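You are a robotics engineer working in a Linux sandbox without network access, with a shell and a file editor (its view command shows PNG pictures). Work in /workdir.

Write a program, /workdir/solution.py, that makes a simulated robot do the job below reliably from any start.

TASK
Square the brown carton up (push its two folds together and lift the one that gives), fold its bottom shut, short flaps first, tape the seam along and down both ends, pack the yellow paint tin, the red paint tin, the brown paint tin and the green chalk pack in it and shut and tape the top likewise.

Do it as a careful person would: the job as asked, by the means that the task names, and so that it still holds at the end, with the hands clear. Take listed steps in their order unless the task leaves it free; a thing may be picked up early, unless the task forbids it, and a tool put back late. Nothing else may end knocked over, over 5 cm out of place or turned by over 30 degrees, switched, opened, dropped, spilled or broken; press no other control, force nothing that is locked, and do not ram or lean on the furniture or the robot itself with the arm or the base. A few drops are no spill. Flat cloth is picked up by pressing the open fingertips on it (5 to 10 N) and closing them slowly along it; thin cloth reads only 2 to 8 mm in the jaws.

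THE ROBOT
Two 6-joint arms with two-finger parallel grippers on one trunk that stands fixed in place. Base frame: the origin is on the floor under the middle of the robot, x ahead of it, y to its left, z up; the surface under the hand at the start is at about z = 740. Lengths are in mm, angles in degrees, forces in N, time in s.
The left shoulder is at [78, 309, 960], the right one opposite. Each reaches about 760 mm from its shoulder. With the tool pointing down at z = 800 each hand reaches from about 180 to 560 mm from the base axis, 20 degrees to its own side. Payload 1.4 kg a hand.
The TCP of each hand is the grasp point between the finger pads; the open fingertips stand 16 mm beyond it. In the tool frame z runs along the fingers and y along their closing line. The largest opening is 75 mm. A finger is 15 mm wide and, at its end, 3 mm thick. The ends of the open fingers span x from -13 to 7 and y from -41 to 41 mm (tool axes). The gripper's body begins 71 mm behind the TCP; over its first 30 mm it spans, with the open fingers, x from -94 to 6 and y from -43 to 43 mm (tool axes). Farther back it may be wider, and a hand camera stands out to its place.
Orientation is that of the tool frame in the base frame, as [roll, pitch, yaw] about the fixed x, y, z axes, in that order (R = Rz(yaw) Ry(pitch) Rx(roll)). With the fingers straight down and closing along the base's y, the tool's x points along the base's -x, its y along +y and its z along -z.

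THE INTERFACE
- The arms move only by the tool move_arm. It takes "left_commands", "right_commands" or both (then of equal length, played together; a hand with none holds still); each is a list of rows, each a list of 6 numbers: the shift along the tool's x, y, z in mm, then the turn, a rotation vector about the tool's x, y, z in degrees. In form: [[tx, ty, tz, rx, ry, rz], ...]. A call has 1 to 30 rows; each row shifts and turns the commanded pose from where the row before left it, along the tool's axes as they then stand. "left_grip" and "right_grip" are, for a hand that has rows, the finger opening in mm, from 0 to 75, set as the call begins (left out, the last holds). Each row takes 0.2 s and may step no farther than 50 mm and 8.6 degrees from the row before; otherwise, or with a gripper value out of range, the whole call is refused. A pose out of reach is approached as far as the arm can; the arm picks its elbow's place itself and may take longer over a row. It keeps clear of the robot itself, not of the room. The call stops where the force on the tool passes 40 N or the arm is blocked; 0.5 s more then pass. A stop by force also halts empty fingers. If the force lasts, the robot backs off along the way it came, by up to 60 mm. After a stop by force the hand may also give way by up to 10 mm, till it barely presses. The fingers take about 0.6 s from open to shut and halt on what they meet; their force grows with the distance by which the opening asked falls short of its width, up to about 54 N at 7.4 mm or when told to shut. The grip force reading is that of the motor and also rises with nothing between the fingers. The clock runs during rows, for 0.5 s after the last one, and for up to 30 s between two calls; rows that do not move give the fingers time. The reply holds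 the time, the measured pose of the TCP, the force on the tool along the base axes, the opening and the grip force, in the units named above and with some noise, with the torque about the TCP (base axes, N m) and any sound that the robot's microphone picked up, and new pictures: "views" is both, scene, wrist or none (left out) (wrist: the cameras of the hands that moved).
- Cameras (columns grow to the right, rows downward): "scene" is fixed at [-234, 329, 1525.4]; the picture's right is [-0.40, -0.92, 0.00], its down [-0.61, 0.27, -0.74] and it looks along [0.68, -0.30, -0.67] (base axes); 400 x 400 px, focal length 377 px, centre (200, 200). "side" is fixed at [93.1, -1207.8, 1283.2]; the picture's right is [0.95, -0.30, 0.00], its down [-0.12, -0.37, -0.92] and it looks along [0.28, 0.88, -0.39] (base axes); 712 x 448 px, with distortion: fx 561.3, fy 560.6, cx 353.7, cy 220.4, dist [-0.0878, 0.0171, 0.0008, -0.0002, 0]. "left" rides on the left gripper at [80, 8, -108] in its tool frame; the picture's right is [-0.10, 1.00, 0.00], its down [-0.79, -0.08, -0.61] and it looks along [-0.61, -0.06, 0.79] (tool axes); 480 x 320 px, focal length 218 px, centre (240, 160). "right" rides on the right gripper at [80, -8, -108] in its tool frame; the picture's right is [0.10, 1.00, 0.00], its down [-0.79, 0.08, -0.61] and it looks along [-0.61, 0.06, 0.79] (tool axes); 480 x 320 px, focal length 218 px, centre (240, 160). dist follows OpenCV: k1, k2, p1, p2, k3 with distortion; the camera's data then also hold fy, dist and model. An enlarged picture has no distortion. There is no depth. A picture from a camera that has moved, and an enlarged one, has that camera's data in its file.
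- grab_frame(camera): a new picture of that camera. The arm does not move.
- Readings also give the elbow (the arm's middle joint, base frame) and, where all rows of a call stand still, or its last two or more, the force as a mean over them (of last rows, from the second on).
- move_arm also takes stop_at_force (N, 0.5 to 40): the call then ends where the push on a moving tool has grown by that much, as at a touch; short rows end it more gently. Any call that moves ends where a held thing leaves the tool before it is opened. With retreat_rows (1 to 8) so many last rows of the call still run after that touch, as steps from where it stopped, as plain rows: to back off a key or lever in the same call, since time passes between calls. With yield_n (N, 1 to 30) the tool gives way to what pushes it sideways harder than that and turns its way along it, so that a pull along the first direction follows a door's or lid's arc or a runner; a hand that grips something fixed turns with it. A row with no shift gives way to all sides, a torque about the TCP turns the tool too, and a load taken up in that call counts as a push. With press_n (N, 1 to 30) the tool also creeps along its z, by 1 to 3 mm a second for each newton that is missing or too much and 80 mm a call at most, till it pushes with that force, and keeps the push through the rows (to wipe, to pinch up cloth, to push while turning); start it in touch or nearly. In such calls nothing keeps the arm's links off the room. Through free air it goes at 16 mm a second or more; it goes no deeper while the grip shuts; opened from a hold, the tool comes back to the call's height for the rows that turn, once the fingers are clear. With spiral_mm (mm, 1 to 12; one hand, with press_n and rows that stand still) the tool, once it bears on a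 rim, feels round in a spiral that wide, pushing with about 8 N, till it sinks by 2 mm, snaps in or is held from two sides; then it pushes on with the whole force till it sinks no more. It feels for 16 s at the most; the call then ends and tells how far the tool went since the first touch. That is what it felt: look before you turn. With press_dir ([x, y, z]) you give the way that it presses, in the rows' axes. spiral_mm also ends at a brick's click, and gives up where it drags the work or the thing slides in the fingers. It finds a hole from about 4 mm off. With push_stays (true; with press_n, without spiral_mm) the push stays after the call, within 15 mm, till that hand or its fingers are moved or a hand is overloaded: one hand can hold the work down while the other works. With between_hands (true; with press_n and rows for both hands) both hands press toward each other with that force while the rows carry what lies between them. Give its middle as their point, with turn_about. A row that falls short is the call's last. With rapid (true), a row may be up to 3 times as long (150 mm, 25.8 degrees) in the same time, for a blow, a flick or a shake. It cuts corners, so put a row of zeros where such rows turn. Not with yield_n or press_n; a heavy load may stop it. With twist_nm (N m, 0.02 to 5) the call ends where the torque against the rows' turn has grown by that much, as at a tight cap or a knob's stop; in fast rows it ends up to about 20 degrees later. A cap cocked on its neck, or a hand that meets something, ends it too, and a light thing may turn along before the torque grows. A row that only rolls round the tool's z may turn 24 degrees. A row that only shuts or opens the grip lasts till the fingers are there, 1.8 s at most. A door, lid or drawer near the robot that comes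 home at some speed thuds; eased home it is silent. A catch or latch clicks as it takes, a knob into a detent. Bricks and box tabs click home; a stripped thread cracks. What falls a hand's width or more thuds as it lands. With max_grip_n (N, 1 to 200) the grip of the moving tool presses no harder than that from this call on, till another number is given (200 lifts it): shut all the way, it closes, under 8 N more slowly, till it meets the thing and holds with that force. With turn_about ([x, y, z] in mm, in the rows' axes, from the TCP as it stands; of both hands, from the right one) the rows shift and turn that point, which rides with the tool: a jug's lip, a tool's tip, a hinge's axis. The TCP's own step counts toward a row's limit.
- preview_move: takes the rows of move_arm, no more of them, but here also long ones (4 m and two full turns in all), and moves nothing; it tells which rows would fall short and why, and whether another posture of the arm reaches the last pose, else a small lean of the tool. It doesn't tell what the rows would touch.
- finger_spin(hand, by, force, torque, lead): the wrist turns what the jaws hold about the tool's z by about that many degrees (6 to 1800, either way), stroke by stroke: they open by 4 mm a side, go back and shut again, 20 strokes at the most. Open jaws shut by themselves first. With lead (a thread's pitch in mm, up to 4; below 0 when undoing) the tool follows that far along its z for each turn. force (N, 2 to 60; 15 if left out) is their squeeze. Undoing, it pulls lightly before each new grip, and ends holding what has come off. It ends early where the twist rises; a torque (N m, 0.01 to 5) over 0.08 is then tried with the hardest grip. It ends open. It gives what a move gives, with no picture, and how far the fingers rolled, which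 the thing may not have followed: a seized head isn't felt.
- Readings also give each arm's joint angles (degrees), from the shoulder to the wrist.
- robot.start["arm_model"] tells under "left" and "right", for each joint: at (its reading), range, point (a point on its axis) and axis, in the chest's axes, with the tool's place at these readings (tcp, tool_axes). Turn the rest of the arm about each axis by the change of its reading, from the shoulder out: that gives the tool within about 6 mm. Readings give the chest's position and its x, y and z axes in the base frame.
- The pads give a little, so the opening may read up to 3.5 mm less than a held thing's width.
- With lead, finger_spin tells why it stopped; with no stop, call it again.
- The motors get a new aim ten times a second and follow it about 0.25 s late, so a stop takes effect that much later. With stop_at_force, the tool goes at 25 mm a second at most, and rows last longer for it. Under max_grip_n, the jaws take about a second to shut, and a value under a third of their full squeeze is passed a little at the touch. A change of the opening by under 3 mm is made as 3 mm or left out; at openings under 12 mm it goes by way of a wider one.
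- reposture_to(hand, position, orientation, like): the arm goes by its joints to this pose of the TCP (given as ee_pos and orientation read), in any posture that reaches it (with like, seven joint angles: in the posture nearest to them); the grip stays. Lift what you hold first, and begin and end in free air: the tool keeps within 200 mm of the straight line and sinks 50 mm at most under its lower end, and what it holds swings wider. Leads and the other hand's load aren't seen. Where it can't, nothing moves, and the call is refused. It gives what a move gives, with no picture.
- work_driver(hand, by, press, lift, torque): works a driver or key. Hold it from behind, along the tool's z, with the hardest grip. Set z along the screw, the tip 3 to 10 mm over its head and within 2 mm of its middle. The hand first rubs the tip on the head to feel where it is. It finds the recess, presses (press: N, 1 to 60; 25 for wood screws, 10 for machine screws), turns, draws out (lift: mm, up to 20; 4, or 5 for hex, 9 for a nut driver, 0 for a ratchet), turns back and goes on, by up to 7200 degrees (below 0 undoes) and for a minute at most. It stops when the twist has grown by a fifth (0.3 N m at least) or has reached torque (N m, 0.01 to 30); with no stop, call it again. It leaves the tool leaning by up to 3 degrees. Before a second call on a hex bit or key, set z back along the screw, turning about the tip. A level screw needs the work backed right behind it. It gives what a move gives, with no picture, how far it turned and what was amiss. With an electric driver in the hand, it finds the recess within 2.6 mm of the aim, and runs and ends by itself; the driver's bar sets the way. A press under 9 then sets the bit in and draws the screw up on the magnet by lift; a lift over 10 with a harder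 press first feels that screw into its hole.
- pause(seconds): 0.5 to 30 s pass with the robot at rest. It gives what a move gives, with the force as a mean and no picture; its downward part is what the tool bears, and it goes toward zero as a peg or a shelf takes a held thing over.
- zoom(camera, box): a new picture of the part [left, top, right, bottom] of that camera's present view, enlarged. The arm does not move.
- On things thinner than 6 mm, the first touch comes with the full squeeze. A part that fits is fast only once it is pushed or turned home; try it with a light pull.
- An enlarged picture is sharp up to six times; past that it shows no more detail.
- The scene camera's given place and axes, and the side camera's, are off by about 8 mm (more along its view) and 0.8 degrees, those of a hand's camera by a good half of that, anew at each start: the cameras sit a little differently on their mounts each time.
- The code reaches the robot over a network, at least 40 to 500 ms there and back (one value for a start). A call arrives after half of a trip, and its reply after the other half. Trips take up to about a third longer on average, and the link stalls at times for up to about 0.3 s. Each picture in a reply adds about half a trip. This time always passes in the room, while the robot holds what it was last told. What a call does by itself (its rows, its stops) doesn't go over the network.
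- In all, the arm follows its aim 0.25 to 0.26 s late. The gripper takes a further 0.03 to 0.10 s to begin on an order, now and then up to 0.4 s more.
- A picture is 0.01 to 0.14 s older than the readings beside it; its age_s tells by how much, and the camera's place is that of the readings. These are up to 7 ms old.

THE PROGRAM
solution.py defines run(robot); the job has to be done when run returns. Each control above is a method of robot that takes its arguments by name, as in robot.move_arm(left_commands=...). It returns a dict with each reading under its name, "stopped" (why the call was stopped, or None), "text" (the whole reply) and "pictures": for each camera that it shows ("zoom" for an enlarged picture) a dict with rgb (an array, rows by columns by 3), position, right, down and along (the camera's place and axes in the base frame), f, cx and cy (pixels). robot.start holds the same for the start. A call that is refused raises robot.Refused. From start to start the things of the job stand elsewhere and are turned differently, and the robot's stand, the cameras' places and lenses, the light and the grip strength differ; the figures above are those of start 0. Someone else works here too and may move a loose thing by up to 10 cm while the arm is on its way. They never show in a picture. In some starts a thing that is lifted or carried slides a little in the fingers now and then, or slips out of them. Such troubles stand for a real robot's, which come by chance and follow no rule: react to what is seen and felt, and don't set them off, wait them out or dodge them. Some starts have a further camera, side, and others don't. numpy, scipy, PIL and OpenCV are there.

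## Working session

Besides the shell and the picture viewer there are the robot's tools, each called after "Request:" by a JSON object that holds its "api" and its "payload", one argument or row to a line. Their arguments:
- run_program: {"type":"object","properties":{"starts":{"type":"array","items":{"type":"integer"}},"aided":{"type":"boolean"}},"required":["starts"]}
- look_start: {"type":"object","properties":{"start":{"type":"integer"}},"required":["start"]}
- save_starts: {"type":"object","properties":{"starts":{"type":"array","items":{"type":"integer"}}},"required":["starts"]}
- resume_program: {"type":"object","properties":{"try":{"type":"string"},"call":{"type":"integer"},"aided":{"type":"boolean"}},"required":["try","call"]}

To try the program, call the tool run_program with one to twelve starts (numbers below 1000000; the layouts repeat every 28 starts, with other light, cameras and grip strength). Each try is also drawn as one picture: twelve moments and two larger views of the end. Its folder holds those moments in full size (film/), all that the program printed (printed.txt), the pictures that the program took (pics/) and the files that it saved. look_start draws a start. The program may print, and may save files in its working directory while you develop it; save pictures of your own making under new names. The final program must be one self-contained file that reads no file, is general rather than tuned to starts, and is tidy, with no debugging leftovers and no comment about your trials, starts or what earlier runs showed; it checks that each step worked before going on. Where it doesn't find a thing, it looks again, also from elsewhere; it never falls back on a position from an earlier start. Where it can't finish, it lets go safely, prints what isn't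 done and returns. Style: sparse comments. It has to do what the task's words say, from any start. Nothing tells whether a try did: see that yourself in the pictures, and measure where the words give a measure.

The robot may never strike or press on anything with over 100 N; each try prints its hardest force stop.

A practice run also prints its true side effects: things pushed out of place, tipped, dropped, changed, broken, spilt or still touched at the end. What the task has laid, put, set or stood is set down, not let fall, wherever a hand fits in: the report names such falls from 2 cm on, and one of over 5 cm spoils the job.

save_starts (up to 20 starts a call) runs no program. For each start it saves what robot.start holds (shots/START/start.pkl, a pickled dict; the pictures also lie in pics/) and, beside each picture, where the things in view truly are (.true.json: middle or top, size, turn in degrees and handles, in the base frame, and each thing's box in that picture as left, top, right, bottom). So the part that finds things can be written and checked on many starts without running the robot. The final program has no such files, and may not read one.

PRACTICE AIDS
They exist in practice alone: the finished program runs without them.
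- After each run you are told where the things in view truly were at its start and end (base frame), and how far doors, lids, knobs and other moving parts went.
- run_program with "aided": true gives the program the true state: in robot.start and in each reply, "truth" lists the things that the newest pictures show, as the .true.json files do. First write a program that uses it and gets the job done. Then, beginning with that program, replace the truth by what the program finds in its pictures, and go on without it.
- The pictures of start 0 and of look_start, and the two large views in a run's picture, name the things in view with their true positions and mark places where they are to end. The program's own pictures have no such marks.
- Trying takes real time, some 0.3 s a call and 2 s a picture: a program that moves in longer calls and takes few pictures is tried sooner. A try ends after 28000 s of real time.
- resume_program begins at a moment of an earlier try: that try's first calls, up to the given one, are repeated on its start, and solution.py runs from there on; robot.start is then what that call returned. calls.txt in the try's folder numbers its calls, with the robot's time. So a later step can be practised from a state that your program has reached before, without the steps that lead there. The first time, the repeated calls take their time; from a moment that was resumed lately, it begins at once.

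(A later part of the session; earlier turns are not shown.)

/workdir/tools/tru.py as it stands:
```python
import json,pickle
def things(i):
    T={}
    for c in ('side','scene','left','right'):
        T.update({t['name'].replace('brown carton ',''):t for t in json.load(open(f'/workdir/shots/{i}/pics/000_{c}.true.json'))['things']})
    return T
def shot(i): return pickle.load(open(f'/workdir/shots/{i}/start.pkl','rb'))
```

```bash
cd /workdir && cat src/40_job.py
```

```text
# ---------------------------------------------------------------- looking and moving things

STEPS = V(15, 30, 6)  # of the search for a spot, in x, y and yaw


def resting(side):
    return Pose((300, 400 * SIDE[side], 1040), hand(0, 10))


def between(a, b, count=None):
    count = count or int(np.linalg.norm((b.spot - a.spot) / (18, 18, 7))) + 3
    return [a.at(a.spot + k * (b.spot - a.spot), roll=a.roll + k * (b.roll - a.roll)) for k in np.linspace(0, 1, count)]


class Bench(Body):
    def __init__(self, robot):
        super().__init__(robot)
        # Till they are found, the arms keep off the whole table top and off its far side, where the leaflet rises.
        self.blocks = {'stand': Block(Pose((20, 0, 860)), 150, 420, 35), 'unseen': Block(level(500, 0), 400, 700, 70),
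                       'leaflet': Block(level(586, 0, -90) @ SHEET @ Pose((0, 148, -60)), 700, 150, 62)}
        self.spots, self.fallen, self.grips, self.views, self.expected = {}, {}, {}, [], []
        self.table = self.carton = self.gun_home = None
        self.rng = np.random.default_rng(1)

    def note(self, name, spot, fallen=None):
        self.spots[name], self.blocks[name], self.fallen[name] = V(*spot), block_of(name, spot), fallen

    def note_carton(self, carton):
        self.carton, self.blocks['carton'], self.expected = carton, carton.block, []

    def rest(self, *sides):
        for side in sides or SIDE:
            arm = self.arms[side]
            if arm.width < 70 or np.abs(arm.joints(resting(side)) - arm.q).max() > 3:
                self.travel(side, resting(side), None if side in self.grips else 75)
            if arm.adrift:
                self.anchor(side)

    def on_table(self, points):
        return np.array([cv2.pointPolygonTest(self.table, (float(p[0]), float(p[1])), True) for p in points])

    def clearance(self, block, *ignore):
        balls = block.balls
        return min(other.gap(balls) for name, other in self.blocks.items() if name not in ignore)

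    def footing(self, carton):
        """How well the carton is on the table and clear of the things; a corner may stand out over the edge."""
        half = V(103.5, 73.5 * sin(carton.shear), 50.5)
        corners = carton.frame(half * V(*product((-1, 1), repeat=3)))
        middles = carton.frame(half * np.r_[np.eye(3), -np.eye(3)])
        return min(self.on_table(corners).min() / 2 + 20, self.on_table(middles).min() / 2 + 4,
                   self.clearance(carton.block, 'carton') / 2)

    def snap(self, side):
        return View(self.robot.grab_frame(camera=side)['pictures'][side], self.arms[side])

    def view(self, side, point, heading, distance=400, slant=40):
        """A picture of a point from about this direction."""
        arm, gap = self.arms[side], self.gap(side, 75)

        def pose(x):
            R = hand(x[0], x[1]) @ Rz(x[2])
            return place(point - x[3] * R[:, 2], R @ Ry(21), arm.mount.p)

        def margins(x):
            q = arm.joints(pose(x))
            yield slack(q)
            yield gap(q) / 3

        x, margin = nearest(margins, (heading, slant, 0, distance), (10, 7, 35, 35), (4, 3, 3, 3))
        if margin < 2:
            return []
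        self.travel(side, pose(x), 75, rest=2)
        return [self.snap(side)]

    def study(self, side, point, count):
        """Pictures of a point from postures that differ as widely as they can."""
        arm, gap, rng, found = self.arms[side], self.gap(side, 75), self.rng, []
        for _ in range(2500):
            R = hand(rng.uniform(-100, 100), rng.uniform(-20, 60)) @ Rz(rng.uniform(-110, 110))
            sight = R @ V(-sin(25), 0, cos(25))
            if sight[2] < -0.55:
                q = arm.joints(place(point - sight * rng.uniform(240, 430), R, arm.mount.p))
                found += [q] * bool(slack(q) > 8 and gap(q) > 30)
        chosen, views = [arm.q], []
        for _ in range(min(count, len(found))):
            chosen.append(found[np.linalg.norm(V(*found)[:, None] - V(*chosen), axis=2).min(1).argmax()])
        del chosen[0]
        while chosen:
            with suppress(Trouble):
                self.travel(side, arm.true(chosen.pop(np.abs(V(*chosen) - arm.q).max(1).argmin())), 75, rest=2)
                views.append(self.snap(side))
        self.rest(side)
        return views

    def glances(self):
        """Pictures of the whole table from high above it."""
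        views = []
        for side, s in SIDE.items():
            for pose in (resting(side), Pose((400, 280 * s, 1120), hand(0, 28)),
                         Pose((350, 240 * s, 1080), hand(-10 * s, 18) @ Rz(80 * s))):
                self.travel(side, pose, 75, rest=2)
                views.append(self.snap(side))
            self.rest(side)
        return views

    def calibrate(self, views, flat, count):
        """Calibrates the arms on the flat carton, by these pictures and so many more from each hand."""
        for side in SIDE:
            views += self.study(side, V(*flat[:2], TABLE), count)
        flat, seen = fit_arms(views, flat)
        self.report('calibrate', flat, seen, views=views)  #DEV
        for arm in self.arms.values():
            arm.aim = arm.true(arm.q_aim)
        if seen < 0.8:
            raise Trouble('the flat carton does not look as it should')
        self.note_carton(Carton(*flat[:2], wrap(flat[2] + 180 * turned_round(views, flat) + 90) - 90))

    def survey(self):
        """Finds the table and all that stands on it."""
        views = self.glances()
        flat = find_flat(views)
        if flat is None:
            for side, s in SIDE.items():
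                views += self.study(side, V(450, 150 * s, TABLE), 3)
            flat = find_flat(views)
        if flat is None:
            raise Trouble('the flat carton is not to be seen')
        self.calibrate(views, flat, 5)
        self.table = find_table(views, V(*flat[:2], TABLE))
        leaflet = find_leaflet(views)
        if leaflet is None:
            leaflet = find_leaflet(views + [view for side in SIDE for view in self.study(side, V(650, -150, TABLE), 2)])
        if leaflet is not None:
            self.note('leaflet', leaflet)
        for name in ('gun', *GOODS):
            self.locate(name, views)
        del self.blocks['unseen']
        self.report('survey', self.spots)  #DEV

    def search(self, name, views):
        spots = grid((200, 820), (-750, 550), 10)
        spots = spots[self.on_table(spots) > 0]
        for other in {'gun', 'leaflet', 'carton'} & set(self.blocks) - {name}:
            block = self.blocks[other]
            spots = spots[(np.abs(block.pose.inverse()(spots + 30 * UP)) > block.half + 5).any(1)]
        if name == 'gun':
            spots = around(hunt(views, 'red', drum(25, [55], 60), drum(58, [55], 45), spots)[1], 10, 10)
        for fallen in (False, True)[:1 + (name in TINS)]:
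            spot, seen = find_thing(views, name, spots, fallen=fallen)
            if seen > 0.35:
                return spot
        return None

    def examine(self, name, spot):
        """Looks at a tin from three sides to tell whether it stands or has fallen over."""
        point, bearing = V(*spot[:2], TABLE + 25), atan(spot[1] - 300, spot[0] - 60)
        views = [view for swing in (-55, 0, 55) for view in self.view('left', point, bearing + swing, 260, 35)]
        if views:
            standing, seen = find_thing(views, name, around(spot, 30, 5))
            lying, more = find_thing(views, name, around(spot, 30, 5), fallen=True)
            self.report('fallen', name, standing, seen, lying, more, views=views)  #DEV
            if max(seen, more) > 0.35:
                return (lying, True) if more > seen + 0.1 else (standing, False)
        return spot, None

    def locate(self, name, views=()):
        """Finds a thing in these pictures, or else in new ones from ever more places."""
        side = 'right' if name == 'gun' else 'left'
        views, s, astray = list(views), SIDE[side], name in self.spots
        places = [(side, 450, 350 * s), (side, 600, 120 * s), (side, 330, 100 * s), (side, 550, 550 * s),
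                  (OTHER[side], 450, -200 * s)]
        if astray:
            places.insert(0, (side, *self.spots[name][:2]))
        while True:
            spot = self.search(name, views) if views else None
            if spot is not None:
                return self.note(name, *self.examine(name, spot)) if astray and name in TINS else self.note(name, spot)
            if not places:
                raise Trouble(f'the {GOODS.get(name, "tape gun")} is not to be seen')
            eye, x, y = places.pop(0)
            views += self.view(eye, V(x, y, TABLE), atan(y - 300 * SIDE[eye], x - 60), 350, 20)
            if eye != side:
                self.rest(eye)

    def look(self):
        """Finds the carton, in the state that the last move was to bring about or in the one before."""
        guesses, self.views = self.expected + [self.carton], []
        self.blocks['carton'] = guesses[0].block
        self.rest()
        for swing in (45, 10):
            for side, s in SIDE.items():
                self.views += self.view(side, guesses[0].block.pose.p, -swing * s)
                self.rest(side)
            carton, seen = max((find_carton(self.views, guess) for guess in guesses), key=lambda found: found[1])
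            self.report('look', carton, seen, views=self.views, guesses=guesses)  #DEV
            if seen > 0.75:
                break
        if seen < 0.5:
            raise Trouble('the carton is not to be made out')
        self.note_carton(carton)
        return carton

    def reach(self, side, name, spot, grip):
        """The margins of a grip on a thing at this spot."""
        pose = level(*spot) @ grip
        for pose in (pose, pose @ Pose((0, 0, -65)), pose.moved(0, 0, 50)):
            yield self.room(name, **{side: (pose, OPEN)})
        balls = self.arms[side].balls(self.arms[side].joints(level(*spot) @ grip), OPEN[-len(PALM):])
        yield height(balls) / 2
        yield self.blocks['carton'].gap(balls) / 2

    def pick(self, side, name, choose):
        """Lifts a thing by the grip that choose gives, if it gives one. It is looked at again from close by."""
        for _ in range(6):
            grip = choose()
            if grip is None:
                return False
            above = level(*self.spots[name]) @ grip @ Pose((0, 0, -65))
            self.travel(side, above, 75, ignore=[name], rest=2)
            if self.still_there(side, name):
                self.move(**{side: level(*self.spots[name]) @ grip @ Pose((0, 0, -30))}, step=15, rest=2)
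                if self.still_there(side, name) and self.lift(side, name, grip):
                    return True
            self.move(**{side: above, side + '_grip': 75})
            self.locate(name)
        raise Trouble(f'the {GOODS.get(name, "tape gun")} can not be picked up')

    def still_there(self, side, name):
        old, fallen, views = self.spots[name], self.fallen[name], [self.snap(side)]
        spot, seen = find_thing(views, name, around(old, 20, 5), old, fallen)
        self.report('close', name, old, spot, seen, views=views)  #DEV
        if seen < 0.35 or np.hypot(*spot[:2] - old[:2]) > 20 or abs(spot[2] - old[2]) > 25:
            return False
        in_doubt = name in TINS and fallen is None and seen < 0.8
        if in_doubt and find_thing(views, name, around(old, 20, 5), fallen=True)[1] > seen + 0.1:
            return False
        self.note(name, spot, fallen)
        return True

    def lift(self, side, name, grip):
        arm, pose = self.arms[side], level(*self.spots[name]) @ grip
        self.move(**{side: pose @ Pose((0, 0, -14))}, step=10)
        self.settle(side, within=1)
        self.move(**{side: pose}, step=7)
        self.grip(side, 0)
        if self.holds(side, name):
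            if grip is TAPING:
                grip = find_grip(self.snap(side), grip, (6, 3, 6, 0.001))
            else:
                grip = grip.moved(0, 0, arm.pose.p[2] - pose.p[2])
            arm.held, self.grips[side] = balls_of(name, grip), (name, grip)
            arm.load = (GUN_WEIGHT, grip.inverse()(GUN_MIDDLE)) if name == 'gun' else None
            with suppress(Trouble):
                self.move(**{side: [pose.moved(0, 0, 15), pose.moved(0, 0, 48)]}, step=12)
            if self.holds(side, name):
                del self.blocks[name]
                return True
        self.report('missed', name, arm.width)  #DEV
        on_edge = name == 'green' and abs(arm.width - SIZES[name][2]) < 6
        self.empty(side)
        self.grip(side, 75)
        if on_edge:  # pushed by its top, it falls flat again
            self.move(**{side: [pose.moved(0, 0, 22), pose.moved(0, 0, 22) @ Pose((0, 55, 0))]}, step=12)
        return False

    def holds(self, side, name):
        return abs(self.arms[side].width - SIZES[name][1]) < 7

    def empty(self, side):
        arm = self.arms[side]
        if arm.load:
            arm.bias = np.zeros(6)
        arm.load, arm.held = None, NOTHING
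        self.grips.pop(side, None)

    def carry_low(self, side, goal):
        """Carries a thing straight and just over the others, where that way is clear."""
        arm, gap = self.arms[side], self.gap(side)
        start = Pose(arm.aim.p, arm.aim.R)
        for rise in (0, 25):
            way = [start.toward(goal, t).moved(0, 0, rise) for t in np.linspace(0, 1, 25)]
            postures = V(*map(arm.joints, way))
            if np.abs(np.diff(postures, axis=0)).max() < 12 and all(slack(q) > 1 and gap(q) > 18 for q in postures):
                self.report('low', rise)  #DEV
                return self.move(**{side: [way[0], way[-1], goal]}, step=22)
        self.report('low', 'no')  #DEV
        self.travel(side, goal)

    def put(self, side, spot):
        name, grip = self.grips[side]
        pose = level(*spot) @ grip
        self.carry_low(side, pose.moved(0, 0, 48))
        self.move(**{side: pose.moved(0, 0, 10)}, step=15)
        self.settle(side, within=1)
        self.move(**{side: pose}, step=4)
        self.empty(side)
        self.note(name, spot)
        self.move(**{side: pose})
        self.grip(side, 75)
        self.move(**{side: [pose @ Pose((0, 0, -30)), pose.moved(0, 0, 30) @ Pose((0, 0, -50))]}, rest=2)
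        if not self.still_there(side, name):
            self.locate(name)

    def let_go(self):
        """Stops pushing, puts back what the hands hold, frees them and takes them out of the way."""
        with suppress(Trouble):
            self.move(self.left.pose, self.right.pose)
        for side, arm in self.arms.items():
            name = self.grips.get(side, [None])[0]
            with suppress(Trouble):
                if name is None or not self.holds(side, name):
                    self.empty(side)
                    self.grip(side, min(arm.width + 12, 75))
                for room in (25, 0, 0):
                    if self.gap(side)(arm.q) < room:
                        self.move(**{side: (arm.aim @ Pose((0, 0, -40))).moved(0, 0, 30)}, step=12)
                if side not in self.grips or arm.adrift:
                    self.rest(side)
        for side, (name, _) in list(self.grips.items()):
            self.put(side, self.spots[name])
        self.rest()

    def best_grip(self, name):
        """The left hand's most comfortable grip on one of the goods, and its margin."""
        spot = self.spots[name]
        if self.fallen[name]:
            grips = (Pose((0, 0, 25), hand(*x)) for x in ((0, -10), (180, 45), *product((0, 180), (10, 25, 40))))
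            return best_of(grips, lambda grip: [3, *self.reach('left', name, spot, grip)])
        bearing = atan(spot[1] - 300, spot[0] - 60) - spot[2]
        centre, steps, counts = (bearing, 20), (15, 5), (4, 7)
        if name == 'green':
            centre, steps, counts = (bearing - wrap(bearing, 180), 20), (10, 5), (1, 7)
        x, margin = nearest(lambda x: self.reach('left', name, spot, carrying(name, *x)), centre, steps, counts)
        return carrying(name, *x), margin

    def packing_grip(self, name, spot):
        headings = (0, 180) if name == 'green' else V(0, -20, 20, -40, 40) - spot[2]
        return best_of((packing(name, heading) for heading in headings),
                       lambda grip: [10, *self.reach('left', name, spot, grip)])

    def parking(self, name, spot):
        """The margins of a spot at which one of the goods can wait."""
        yield (self.on_table([spot])[0] - 25) / 3
        yield (self.clearance(block_of(name, spot), name) - 15) / 2
        yield self.packing_grip(name, spot)[1]

    def rake(self, name):
        """Draws a thing that no grip reaches toward the open table, with the fingertips pressed on its top."""
        x, y = self.spots[name][:2]
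        top = level(x, y, atan(y - 250, x - 400), TABLE + SIZES[name][2])

        def at(lean, out, z, force=0):
            return place(top(out, 0, z), hand(*lean), V(4, 0, 16)).pushing(-force * UP)

        def margins(lean):
            return 10, *(self.room(name, left=(at(lean, out, z), SHUT)) for out, z in product((5, -120), (0, 50)))

        headings = atan(y - 300, x - 60) + V(0, -30, 30, -60, 60, -85, 85, -110, 110)
        lean, _ = best_of(product(headings, range(30, 61, 3)), margins)
        self.report('rake', name, lean, _)  #DEV
        self.travel('left', at(lean, 5, 50), 14, ignore=[name])
        self.move(left=at(lean, 5, 15), step=12)
        self.settle('left', within=2)
        drawn = at(lean, -120, 0, 6).pushing(-2 * top.R[:, 0])
        self.move(left=[at(lean, 5, 0, 6), drawn, at(lean, -120, 0), at(lean, -120, 60)], step=8)
        self.note(name, (*top(-120, 0, 0)[:2], self.spots[name][2]))
        self.locate(name)

    def park(self, name):
        """Sets one of the goods down on the left, out of the way, in easy reach and, if the grip allows it, upright."""
        def choose():
            grip, margin = self.best_grip(name)
            return grip if margin > (0 if name == 'green' else -3) else None

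        for _ in range(3):
            if self.pick('left', name, choose):
                break
            self.rake(name)
        else:
            raise Trouble(f'the {GOODS[name]} is out of reach')
        taken = self.grips['left'][1]
        heading = atan(taken.R[1, 1], taken.R[0, 1]) - 90
        spots = [V(x, y, wrap(yaw - heading))
                 for y, x, yaw in product(range(440, 279, -20), range(520, 259, -20), (0, -30, 30, -55, 55))]

        def margins(spot):
            yield 8 + spot[1] / 300
            yield from self.parking(name, spot)
            yield from self.reach('left', name, spot, grip)

        for grip in (RIGHTING @ taken, taken) if self.fallen[name] else (taken,):
            spot, margin = best_of(spots, margins)
            if margin > 0:
                break
        self.report('park', name, spot, margin, grip is not taken)  #DEV
        self.grips['left'] = name, grip
        self.put('left', spot)

    def clear_table(self):
        while True:
            waiting = [name for name in GOODS if self.spots[name][1] < 265]
            if not waiting:
                return self.rest('left')
            self.park(max(waiting, key=lambda name: self.best_grip(name)[1] - self.spots[name][0] / 200))

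    def shift_gun(self, spot):
        """Lays the tape gun down elsewhere. Its first place is kept as a posture, which no calibration alters."""
        def margins(x):
            for end in (self.spots['gun'], spot):
                yield from self.reach('right', 'gun', end, carrying('gun', 0, x[0]))

        self.pick('right', 'gun', lambda: carrying('gun', 0, nearest(margins, [25], [5], [4])[0][0]))
        grip = self.grips['right'][1]
        self.gun_home = self.gun_home or (self.right.joints(level(*self.spots['gun']) @ grip), grip)
        self.put('right', spot)
        self.rest('right')

    def station(self, margins, nominal, leeway=0, **state):
        """The spot near the nominal one with the most room for a step, and whether the carton may stay where it is."""
        def all_margins(spot):
            carton = self.carton.at(spot, **state)
            yield self.footing(carton)
            yield from margins(carton)

        spot, margin = nearest(all_margins, nominal, STEPS, (7, 7, 4))
        if margin < 5:
            spot, margin = nearest(all_margins, spot, STEPS / 3, (3, 3, 3))
        off = np.linalg.norm((self.carton.spot - spot) / STEPS)
        here = min(10, *all_margins(self.carton.spot))
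        self.report('station', margins.__name__, spot, margin, here)  #DEV
        return spot, off < 0.3 or off < 2.5 and here > min(margin - 2.5, 5) - leeway

    def bring(self, margins, nominal):
        """Brings the carton to where a step has room. Where a small correction misses, the next one aims beyond."""
        beyond = np.zeros(3)
        for leeway in (0, 0, 1.5, 3, 6, 10):
            spot, fine = self.station(margins, nominal, leeway)
            if fine:
                return self.carton
            limp = max(self.carton.upper + self.carton.lower) < 50
            small = np.abs((spot - self.carton.spot) / STEPS).max() < 1.5
            goal = self.carton.at(spot + small * beyond)
            self.expected = [goal]
            (self.slide if self.carton.roll == -90 else self.tow if limp else self.drag)(goal)
            beyond = small * np.clip(beyond + 0.7 * (spot - self.look().spot), -0.7 * STEPS, 0.7 * STEPS)
        raise Trouble('the carton does not get to where there is room')

    def sweep(self, a, b):
        return min(self.footing(carton) for carton in between(a, b, 7)[1:])

    def slide(self, goal):
        """Slides the flat carton under the fingertips of both hands, by a detour if it needs one."""
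        start = self.carton
        way = between(start, goal)
        if self.sweep(start, goal) < min(4, self.footing(start), self.footing(goal)) - 1:
            spot, _ = nearest(lambda x: (self.sweep(start, start.at(x)), self.sweep(start.at(x), goal)),
                              (start.spot + goal.spot) / 2, (30, 40, (goal.yaw - start.yaw) / 2), (3, 2, 1))
            way = between(start, start.at(spot)) + between(start.at(spot), goal)[1:]
        moments = (start, 7), (goal, 7), (way[len(way) // 2], 7), (start, 50), (goal, 50)

        def room(**holds):
            return (self.room(**{h: (pressing(carton, h, *holds[h], z), SHUT) for h in holds}) for carton, z in moments)

        @lru_cache(None)
        def best_hold(side, point):
            return best_of([(*point, tilt) for tilt in (10, 0, 20, 30, 38, 45)],
                           lambda hold: [12, *room(**{side: hold})])

        def margins(points):
            yield np.hypot(*np.subtract(*points)) / 10 - 12
            yield from (best_hold(h, point)[1] for h, point in zip(SIDE, points))
            yield from room(**{h: best_hold(h, point)[0] for h, point in zip(SIDE, points)})

        places = product((-110, 110, -55, 55, -145, 145), (0, -45, 45, -90, 90))
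        points, _ = best_of(product(places, repeat=2), margins)
        holds = {h: best_hold(h, point)[0] for h, point in zip(SIDE, points)}
        self.report('slide', [c.spot for c in (start, way[len(way) // 2], goal)], holds, _)  #DEV

        def both(carton, z, force=0):
            return {h: pressing(carton, h, *holds[h], z, force) for h in SIDE}

        for side, pose in both(start, 50).items():
            self.travel(side, pose, 0)
        self.move(**both(start, 20), step=15)
        self.move(**both(start, 7, 6), step=6)
        pulls = dict.fromkeys(SIDE, np.zeros(3))
        for carton in way[1:] + [goal] * 2:
            self.move(**{h: aim.pushing(pulls[h]) for h, aim in both(carton, 7, 6).items()}, step=12, swing=4)
            for h, arm in self.arms.items():
                pulls[h] = np.clip(pulls[h] + (0.15, 0.15, 0) * (arm.aim(TIP) - arm.pose(TIP)), -5, 5)
        for z, force in ((7, 2), (50, 0)):
            self.move(**both(goal, z, force), step=12)

    def pinch_flap(self, side, pose, approach, opening):
        self.travel(side, pose @ Pose((0, 0, -approach)), opening)
        self.move(**{side: pose}, step=15)
        self.grip(side, 0)
        self.check_pinch(side)

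    def check_pinch(self, side):
        self.report('pinch', side, self.arms[side].width)  #DEV
        if not 1 < self.arms[side].width < 9:
            raise Trouble('the flap is not between the fingers')

    def let_flap_go(self, side, opening, retreat):
        self.grip(side, opening)
        self.move(**{side: self.arms[side].aim @ Pose((0, 0, -retreat))})

    def tow(self, goal):
        """Takes the standing carton along by a long flap; while its flaps are straight, a squeeze would flatten it."""
        way = between(self.carton, goal)
        side, _ = best_of(SIDE, lambda h: (self.room(**{h: (steadying(c, h), SHUT)}) for c in way))
        self.pinch_flap(side, steadying(self.carton, side), 65, 60)
        lifted = [steadying(c, side).moved(0, 0, 6) for c in way]
        self.move(**{side: lifted + [steadying(goal, side)]}, step=15, swing=4)
        self.let_flap_go(side, 40, 65)

    def carry(self, frames, holds, half, force, trims=0):
        """Takes the carton through these frames between the two hands, and trims off what friction holds it back."""
        def both(frames, out=0, force=0):
            return {h: [astride(frame, h, *holds[h], half, out, force) for frame in frames] for h in SIDE}

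        def lags(frame):
            return V(*[(arm.aim(PAD) - arm.pose(PAD)) @ frame.R[:, 1] for arm in self.arms.values()])

        for side, (pose,) in both(frames[:1], 25).items():
            self.travel(side, pose, 0)
        self.settle(*SIDE, within=3)
        self.move(**both(frames[:1], 4), step=8)
        self.move(**both(frames[:1], 0, force))
        first, pulls, last = lags(frames[0]), np.zeros(2), both(frames[-1:], 0, force)
        self.move(**both(frames[1:], 0, force), step=12, swing=4)
        for _ in range(trims):
            self.report('lags', first, lags(frames[-1]), pulls)  #DEV
            pulls = np.clip(pulls + 0.2 * (lags(frames[-1]) - first), -4, 4)
            self.move(*[last[h][0].pushing(pull * frames[-1].R[:, 1], PAD) for h, pull in zip(SIDE, pulls)])
        self.move(**both(frames[-1:], 3))
        self.move(**both(frames[-1:], 25), step=8)

    def astride_room(self, carton, side, pose):
        arm = self.arms[side]
        q = arm.joints(pose)
        if slack(q) < 0:
            return slack(q)
        balls = arm.balls(q, SHUT)
        bulk = balls[balls[:, 3] > 10]
        return min(self.room(**{side: (pose, SHUT)}), height(balls) / 1.5, 1.5 * carton.block.gap(bulk))

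    def drag(self, goal):
        """Drags the carton between both hands toward the goal, halfway if one hold can't do it all."""
        start = self.carton
        walls = ((0, 103.5), (-90, 73.5))[:1 if start.roll else 2]
        at = (0, 78 if start.roll or min(start.lower) > 80 else 106)
        holds = list(product((35, 45, 55), range(120, 241, 15)))

        def room(carton, yaw, half, side, hold):
            frame = level(*carton.spot + (0, 0, yaw))
            return min(self.astride_room(carton, side, astride(frame, side, *hold, at, half, out)) for out in (0, 25))

        @lru_cache(None)
        def rooms(carton):
            return np.array([[[room(carton, *wall, side, hold) for hold in holds] for side in SIDE] for wall in walls])

        def leg(a, b):
            return min(np.minimum(rooms(a), rooms(b)).max(2).min(1).max(), self.sweep(a, b) + 4)

        def legs(spot):
            yield 10 * np.linalg.norm((spot - start.spot) / (25, 25, 8))
            yield self.footing(start.at(spot))
            yield leg(start, start.at(spot))
            yield leg(start.at(spot), goal)

        if leg(start, goal) < 5:
            spot, margin = nearest(legs, (max(start.x, goal.x) - 40, -30, -48), (25, 50, 8), (2, 2, 1), 8)
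            if margin > leg(start, goal) + 2:
                goal = start.at(spot)
                self.expected = [goal]
        way = between(start, goal, 5)
        table = np.min([rooms(carton) for carton in way[::2]], axis=0)
        k = table.max(2).min(1).argmax()
        self.report('drag', start.spot, goal.spot, walls[k], [holds[row.argmax()] for row in table[k]], table[k].max(1))  #DEV
        self.carry([level(*carton.spot + (0, 0, walls[k][0])) for carton in way],
                   {side: (*holds[row.argmax()], at) for side, row in zip(SIDE, table[k])}, walls[k][1], 8, 3)
```

```bash
cd /workdir && sed -n 545,632p runs/124_start131/calls.txt | tr '\n' ';' ; echo; ls runs/124_start131/pics | grep png | tr '\n' ' '; cat scratch/replay.py; cat scratch/r115.py
```

```text
545 1063.5 s move_arm;546 1064.7 s move_arm;547 1065.9 s move_arm;548 1067.5 s move_arm;549 1069.1 s move_arm;550 1070.7 s move_arm;551 1073.3 s move_arm;552 1076.5 s move_arm;553 1079.7 s move_arm;554 1086.7 s move_arm;555 1089.3 s move_arm;556 1090.7 s move_arm;557 1091.7 s move_arm;558 1092.9 s move_arm;559 1093.9 s move_arm;560 1095.1 s move_arm;561 1096.1 s move_arm;562 1097.6 s move_arm;563 1098.7 s move_arm;564 1100.7 s move_arm;565 1102.6 s move_arm;566 1102.9 s grab_frame;567 1109.2 s move_arm;568 1112.6 s move_arm;569 1112.9 s grab_frame;570 1116.2 s move_arm;571 1118.9 s move_arm;572 1119.2 s grab_frame;573 1121.5 s move_arm;574 1128.3 s move_arm;575 1128.6 s grab_frame;576 1134.8 s move_arm;577 1139.4 s move_arm;578 1142.6 s move_arm;579 1143.6 s move_arm;580 1144.6 s move_arm;581 1145.6 s move_arm;582 1147.0 s move_arm;583 1148.4 s move_arm;584 1150.8 s move_arm;585 1151.8 s move_arm;586 1152.9 s move_arm;587 1153.9 s move_arm;588 1155.3 s move_arm;589 1156.8 s move_arm;590 1160.2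 s move_arm;591 1165.4 s move_arm;592 1168.4 s move_arm;593 1168.7 s grab_frame;594 1171.7 s move_arm;595 1174.5 s move_arm;596 1174.8 s grab_frame;597 1177.4 s move_arm;598 1182.3 s move_arm;599 1187.0 s move_arm;600 1188.0 s move_arm;601 1189.3 s move_arm;602 1190.7 s move_arm;603 1193.9 s move_arm;604 1194.9 s move_arm;605 1195.9 s move_arm;606 1197.0 s move_arm;607 1198.3 s move_arm;608 1199.7 s move_arm;609 1202.6 s move_arm;610 1207.8 s move_arm;611 1210.9 s move_arm;612 1211.1 s grab_frame;613 1214.1 s move_arm;614 1216.9 s move_arm;615 1217.2 s grab_frame;616 1219.8 s move_arm;617 1225.9 s move_arm;618 1231.1 s move_arm;619 1232.1 s move_arm;620 1233.1 s move_arm;621 1234.2 s move_arm;622 1235.2 s move_arm;623 1236.2 s move_arm;624 1237.6 s move_arm;625 1239.2 s move_arm;626 1245.6 s move_arm;627 1247.3 s move_arm;628 1248.7 s move_arm;629 1251.7 s move_arm;630 1254.1 s move_arm;631 1257.3 s move_arm;632 1257.6 s grab_frame;
000_left.png 000_right.png 000_scene.png 000_side.png 005_left.png 007_left.png 010_left.png 014_right.png 016_right.png 019_right.png 023_left.png 025_left.png 028_left.png 030_left.png 033_left.png 038_right.png 040_right.png 043_right.png 046_right.png 048_right.png 053_right.png 055_right.png 081_right.png 085_left.png 087_left.png 091_left.png 093_left.png 095_left.png 119_left.png 122_left.png 124_left.png 144_left.png 146_left.png 149_left.png 171_left.png 173_left.png 175_left.png 195_left.png 215_left.png 218_right.png 222_left.png 224_left.png 226_left.png 229_right.png 231_right.png 234_right.png 237_left.png 239_left.png 241_left.png 244_left.png 246_left.png 248_left.png 250_left.png 252_left.png 255_left.png 259_right.png 261_right.png 264_right.png 266_right.png 268_right.png 270_right.png 272_right.png 274_right.png 278_right.png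 304_left.png 307_right.png 319_left.png 323_right.png 333_left.png 337_right.png 366_left.png 369_right.png 399_left.png 402_right.png 419_left.png 422_right.png 445_left.png 449_right.png 472_left.png 475_right.png 493_left.png 496_right.png 514_left.png 517_right.png 520_right.png 522_right.png 531_right.png 541_right.png 622_right.png 625_left.png 628_right.png 631_right.png 650_left.png 653_right.png 670_left.png 673_right.png 690_left.png 694_right.png 697_left.png 700_right.png 706_left.png 709_right.png 712_left.png 715_right.png 721_left.png 725_right.png 728_left.png 731_right.png 737_left.png 740_right.png 743_left.png 746_right.png 752_right.png 754_right.png 776_right.png exec(open('/workdir/tools/data.py').read())
import json,os
sys.path.insert(0,'/workdir/tools')
from tru import shot
def pics(run):
    out=[]
    for f in sorted(glob.glob(f'/workdir/runs/{run}/pics/*.json')):
        n,side=os.path.basename(f)[:-5].split('_')
        if side in SIDE:
            d=json.load(open(f)); d['rgb']=cv2.imread(f[:-5]+'.png')[...,::-1].copy(); out.append((int(n),side,d))
    return out
def make(run,start):
    class R: n=0; Refused=KeyError
    R.start=pickle.load(open(f'/workdir/shots/{start}/start.pkl','rb'))
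    j=Job(R); j.report=lambda w,*a,views=None,guesses=None:print('  ',w,*a); return j
def mkview(j,side,d):
    arm=j.arms[side]; cam=Pose(d['position'],Rotation.from_matrix(np.c_[d['right'],d['down'],d['along']]).as_matrix())
    arm.q=ik(side,cam@arm.told.inverse()); return View(d,arm)
exec(open('/workdir/scratch/replay.py').read())
j=make('121_start115',115); P=pics('121_start115')
V_=lambda a,b:[mkview(j,s,d) for n,s,d in P if a<=n<=b]
views=V_(1,50); flat=find_flat(views[:6]); flat,seen=fit_arms(views,flat); print(flat,seen)
j.note_carton(Carton(*flat[:2], wrap(flat[2] + 180 * turned_round(views, flat) + 90) - 90))
j.table=find_table(views,V(*flat[:2],TABLE)); print(j.table[:,0].tolist()); j.note('leaflet',find_leaflet(views)); print(j.spots)
del j.blocks['unseen']
for n,s in dict(yellow=(483,338,0),red=(474,438,0),brown=(418,279,0),green=(582,327,-18),gun=(440,-570,44)).items(): j.note(n,s)
views=V_(182,241); flat,seen=fit_arms(views,find_flat(views[:6])); print(flat,seen,[a.offset for a in j.arms.values()])
g=Carton(430,20,-90,0,80)
for a,b in ((287,290),(302,306),(316,320),(331,334),(364,367),(384,387),(405,408),(424,427),(444,447),(464,467),(483,487),(493,496),(513,516),(531,534),(551,554),(570,573)):
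    if a==364: g=replace(g,upper=(0,74,0,0),shear=87)
    g,seen=find_carton(V_(a,b),g); j.note_carton(g); print(a,g.spot,round(g.shear),V(*g.upper),round(seen,2),'footing %.1f room %.1f'%(j.footing(g),min(j.short_flaps_room(g))),end='')
    print('   fine',j.station(j.short_flaps_room,SHORT_FLAPS_SPOT)[1])
pickle.dump({k:v for k,v in j.__dict__.items() if k not in('robot','reply','report')},open('/workdir/scratch/j115.pkl','wb'))
```

```bash
cd /workdir && python3 - <<'E'
from PIL import Image,ImageDraw
fs='625_left 628_right 650_left 653_right 670_left 673_right 690_left 694_right 697_left'.split()
W=Image.new('RGB',(1440,960))
for i,f in enumerate(fs):
    im=Image.open(f'runs/124_start131/pics/{f}.png').convert('RGB'); ImageDraw.Draw(im).text((5,5),f,fill=(255,0,0)); W.paste(im,(i%3*480,i//3*320))
W.save('scratch/m131.png')
E
```

```text
(no output)
```

View /workdir/scratch/m131.png

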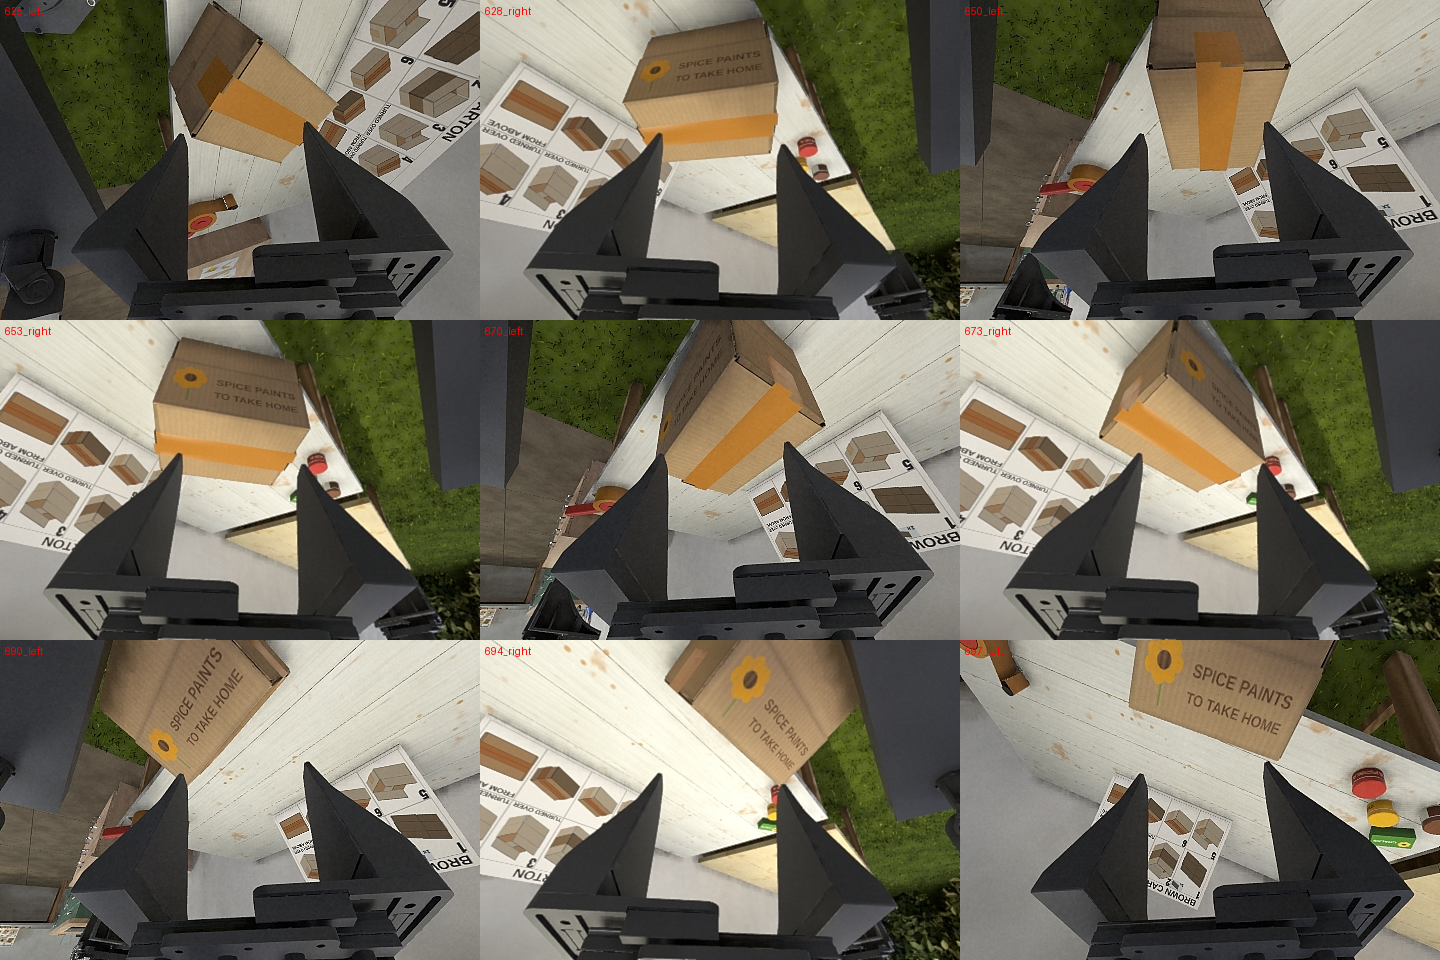

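Request:
{"api": "save_starts", "payload": {
  "starts": [131]
}}

```text
shots/131: start.pkl, pics/000_scene.true.json, pics/000_right.true.json, pics/000_left.true.json, pics/000_side.true.json
```

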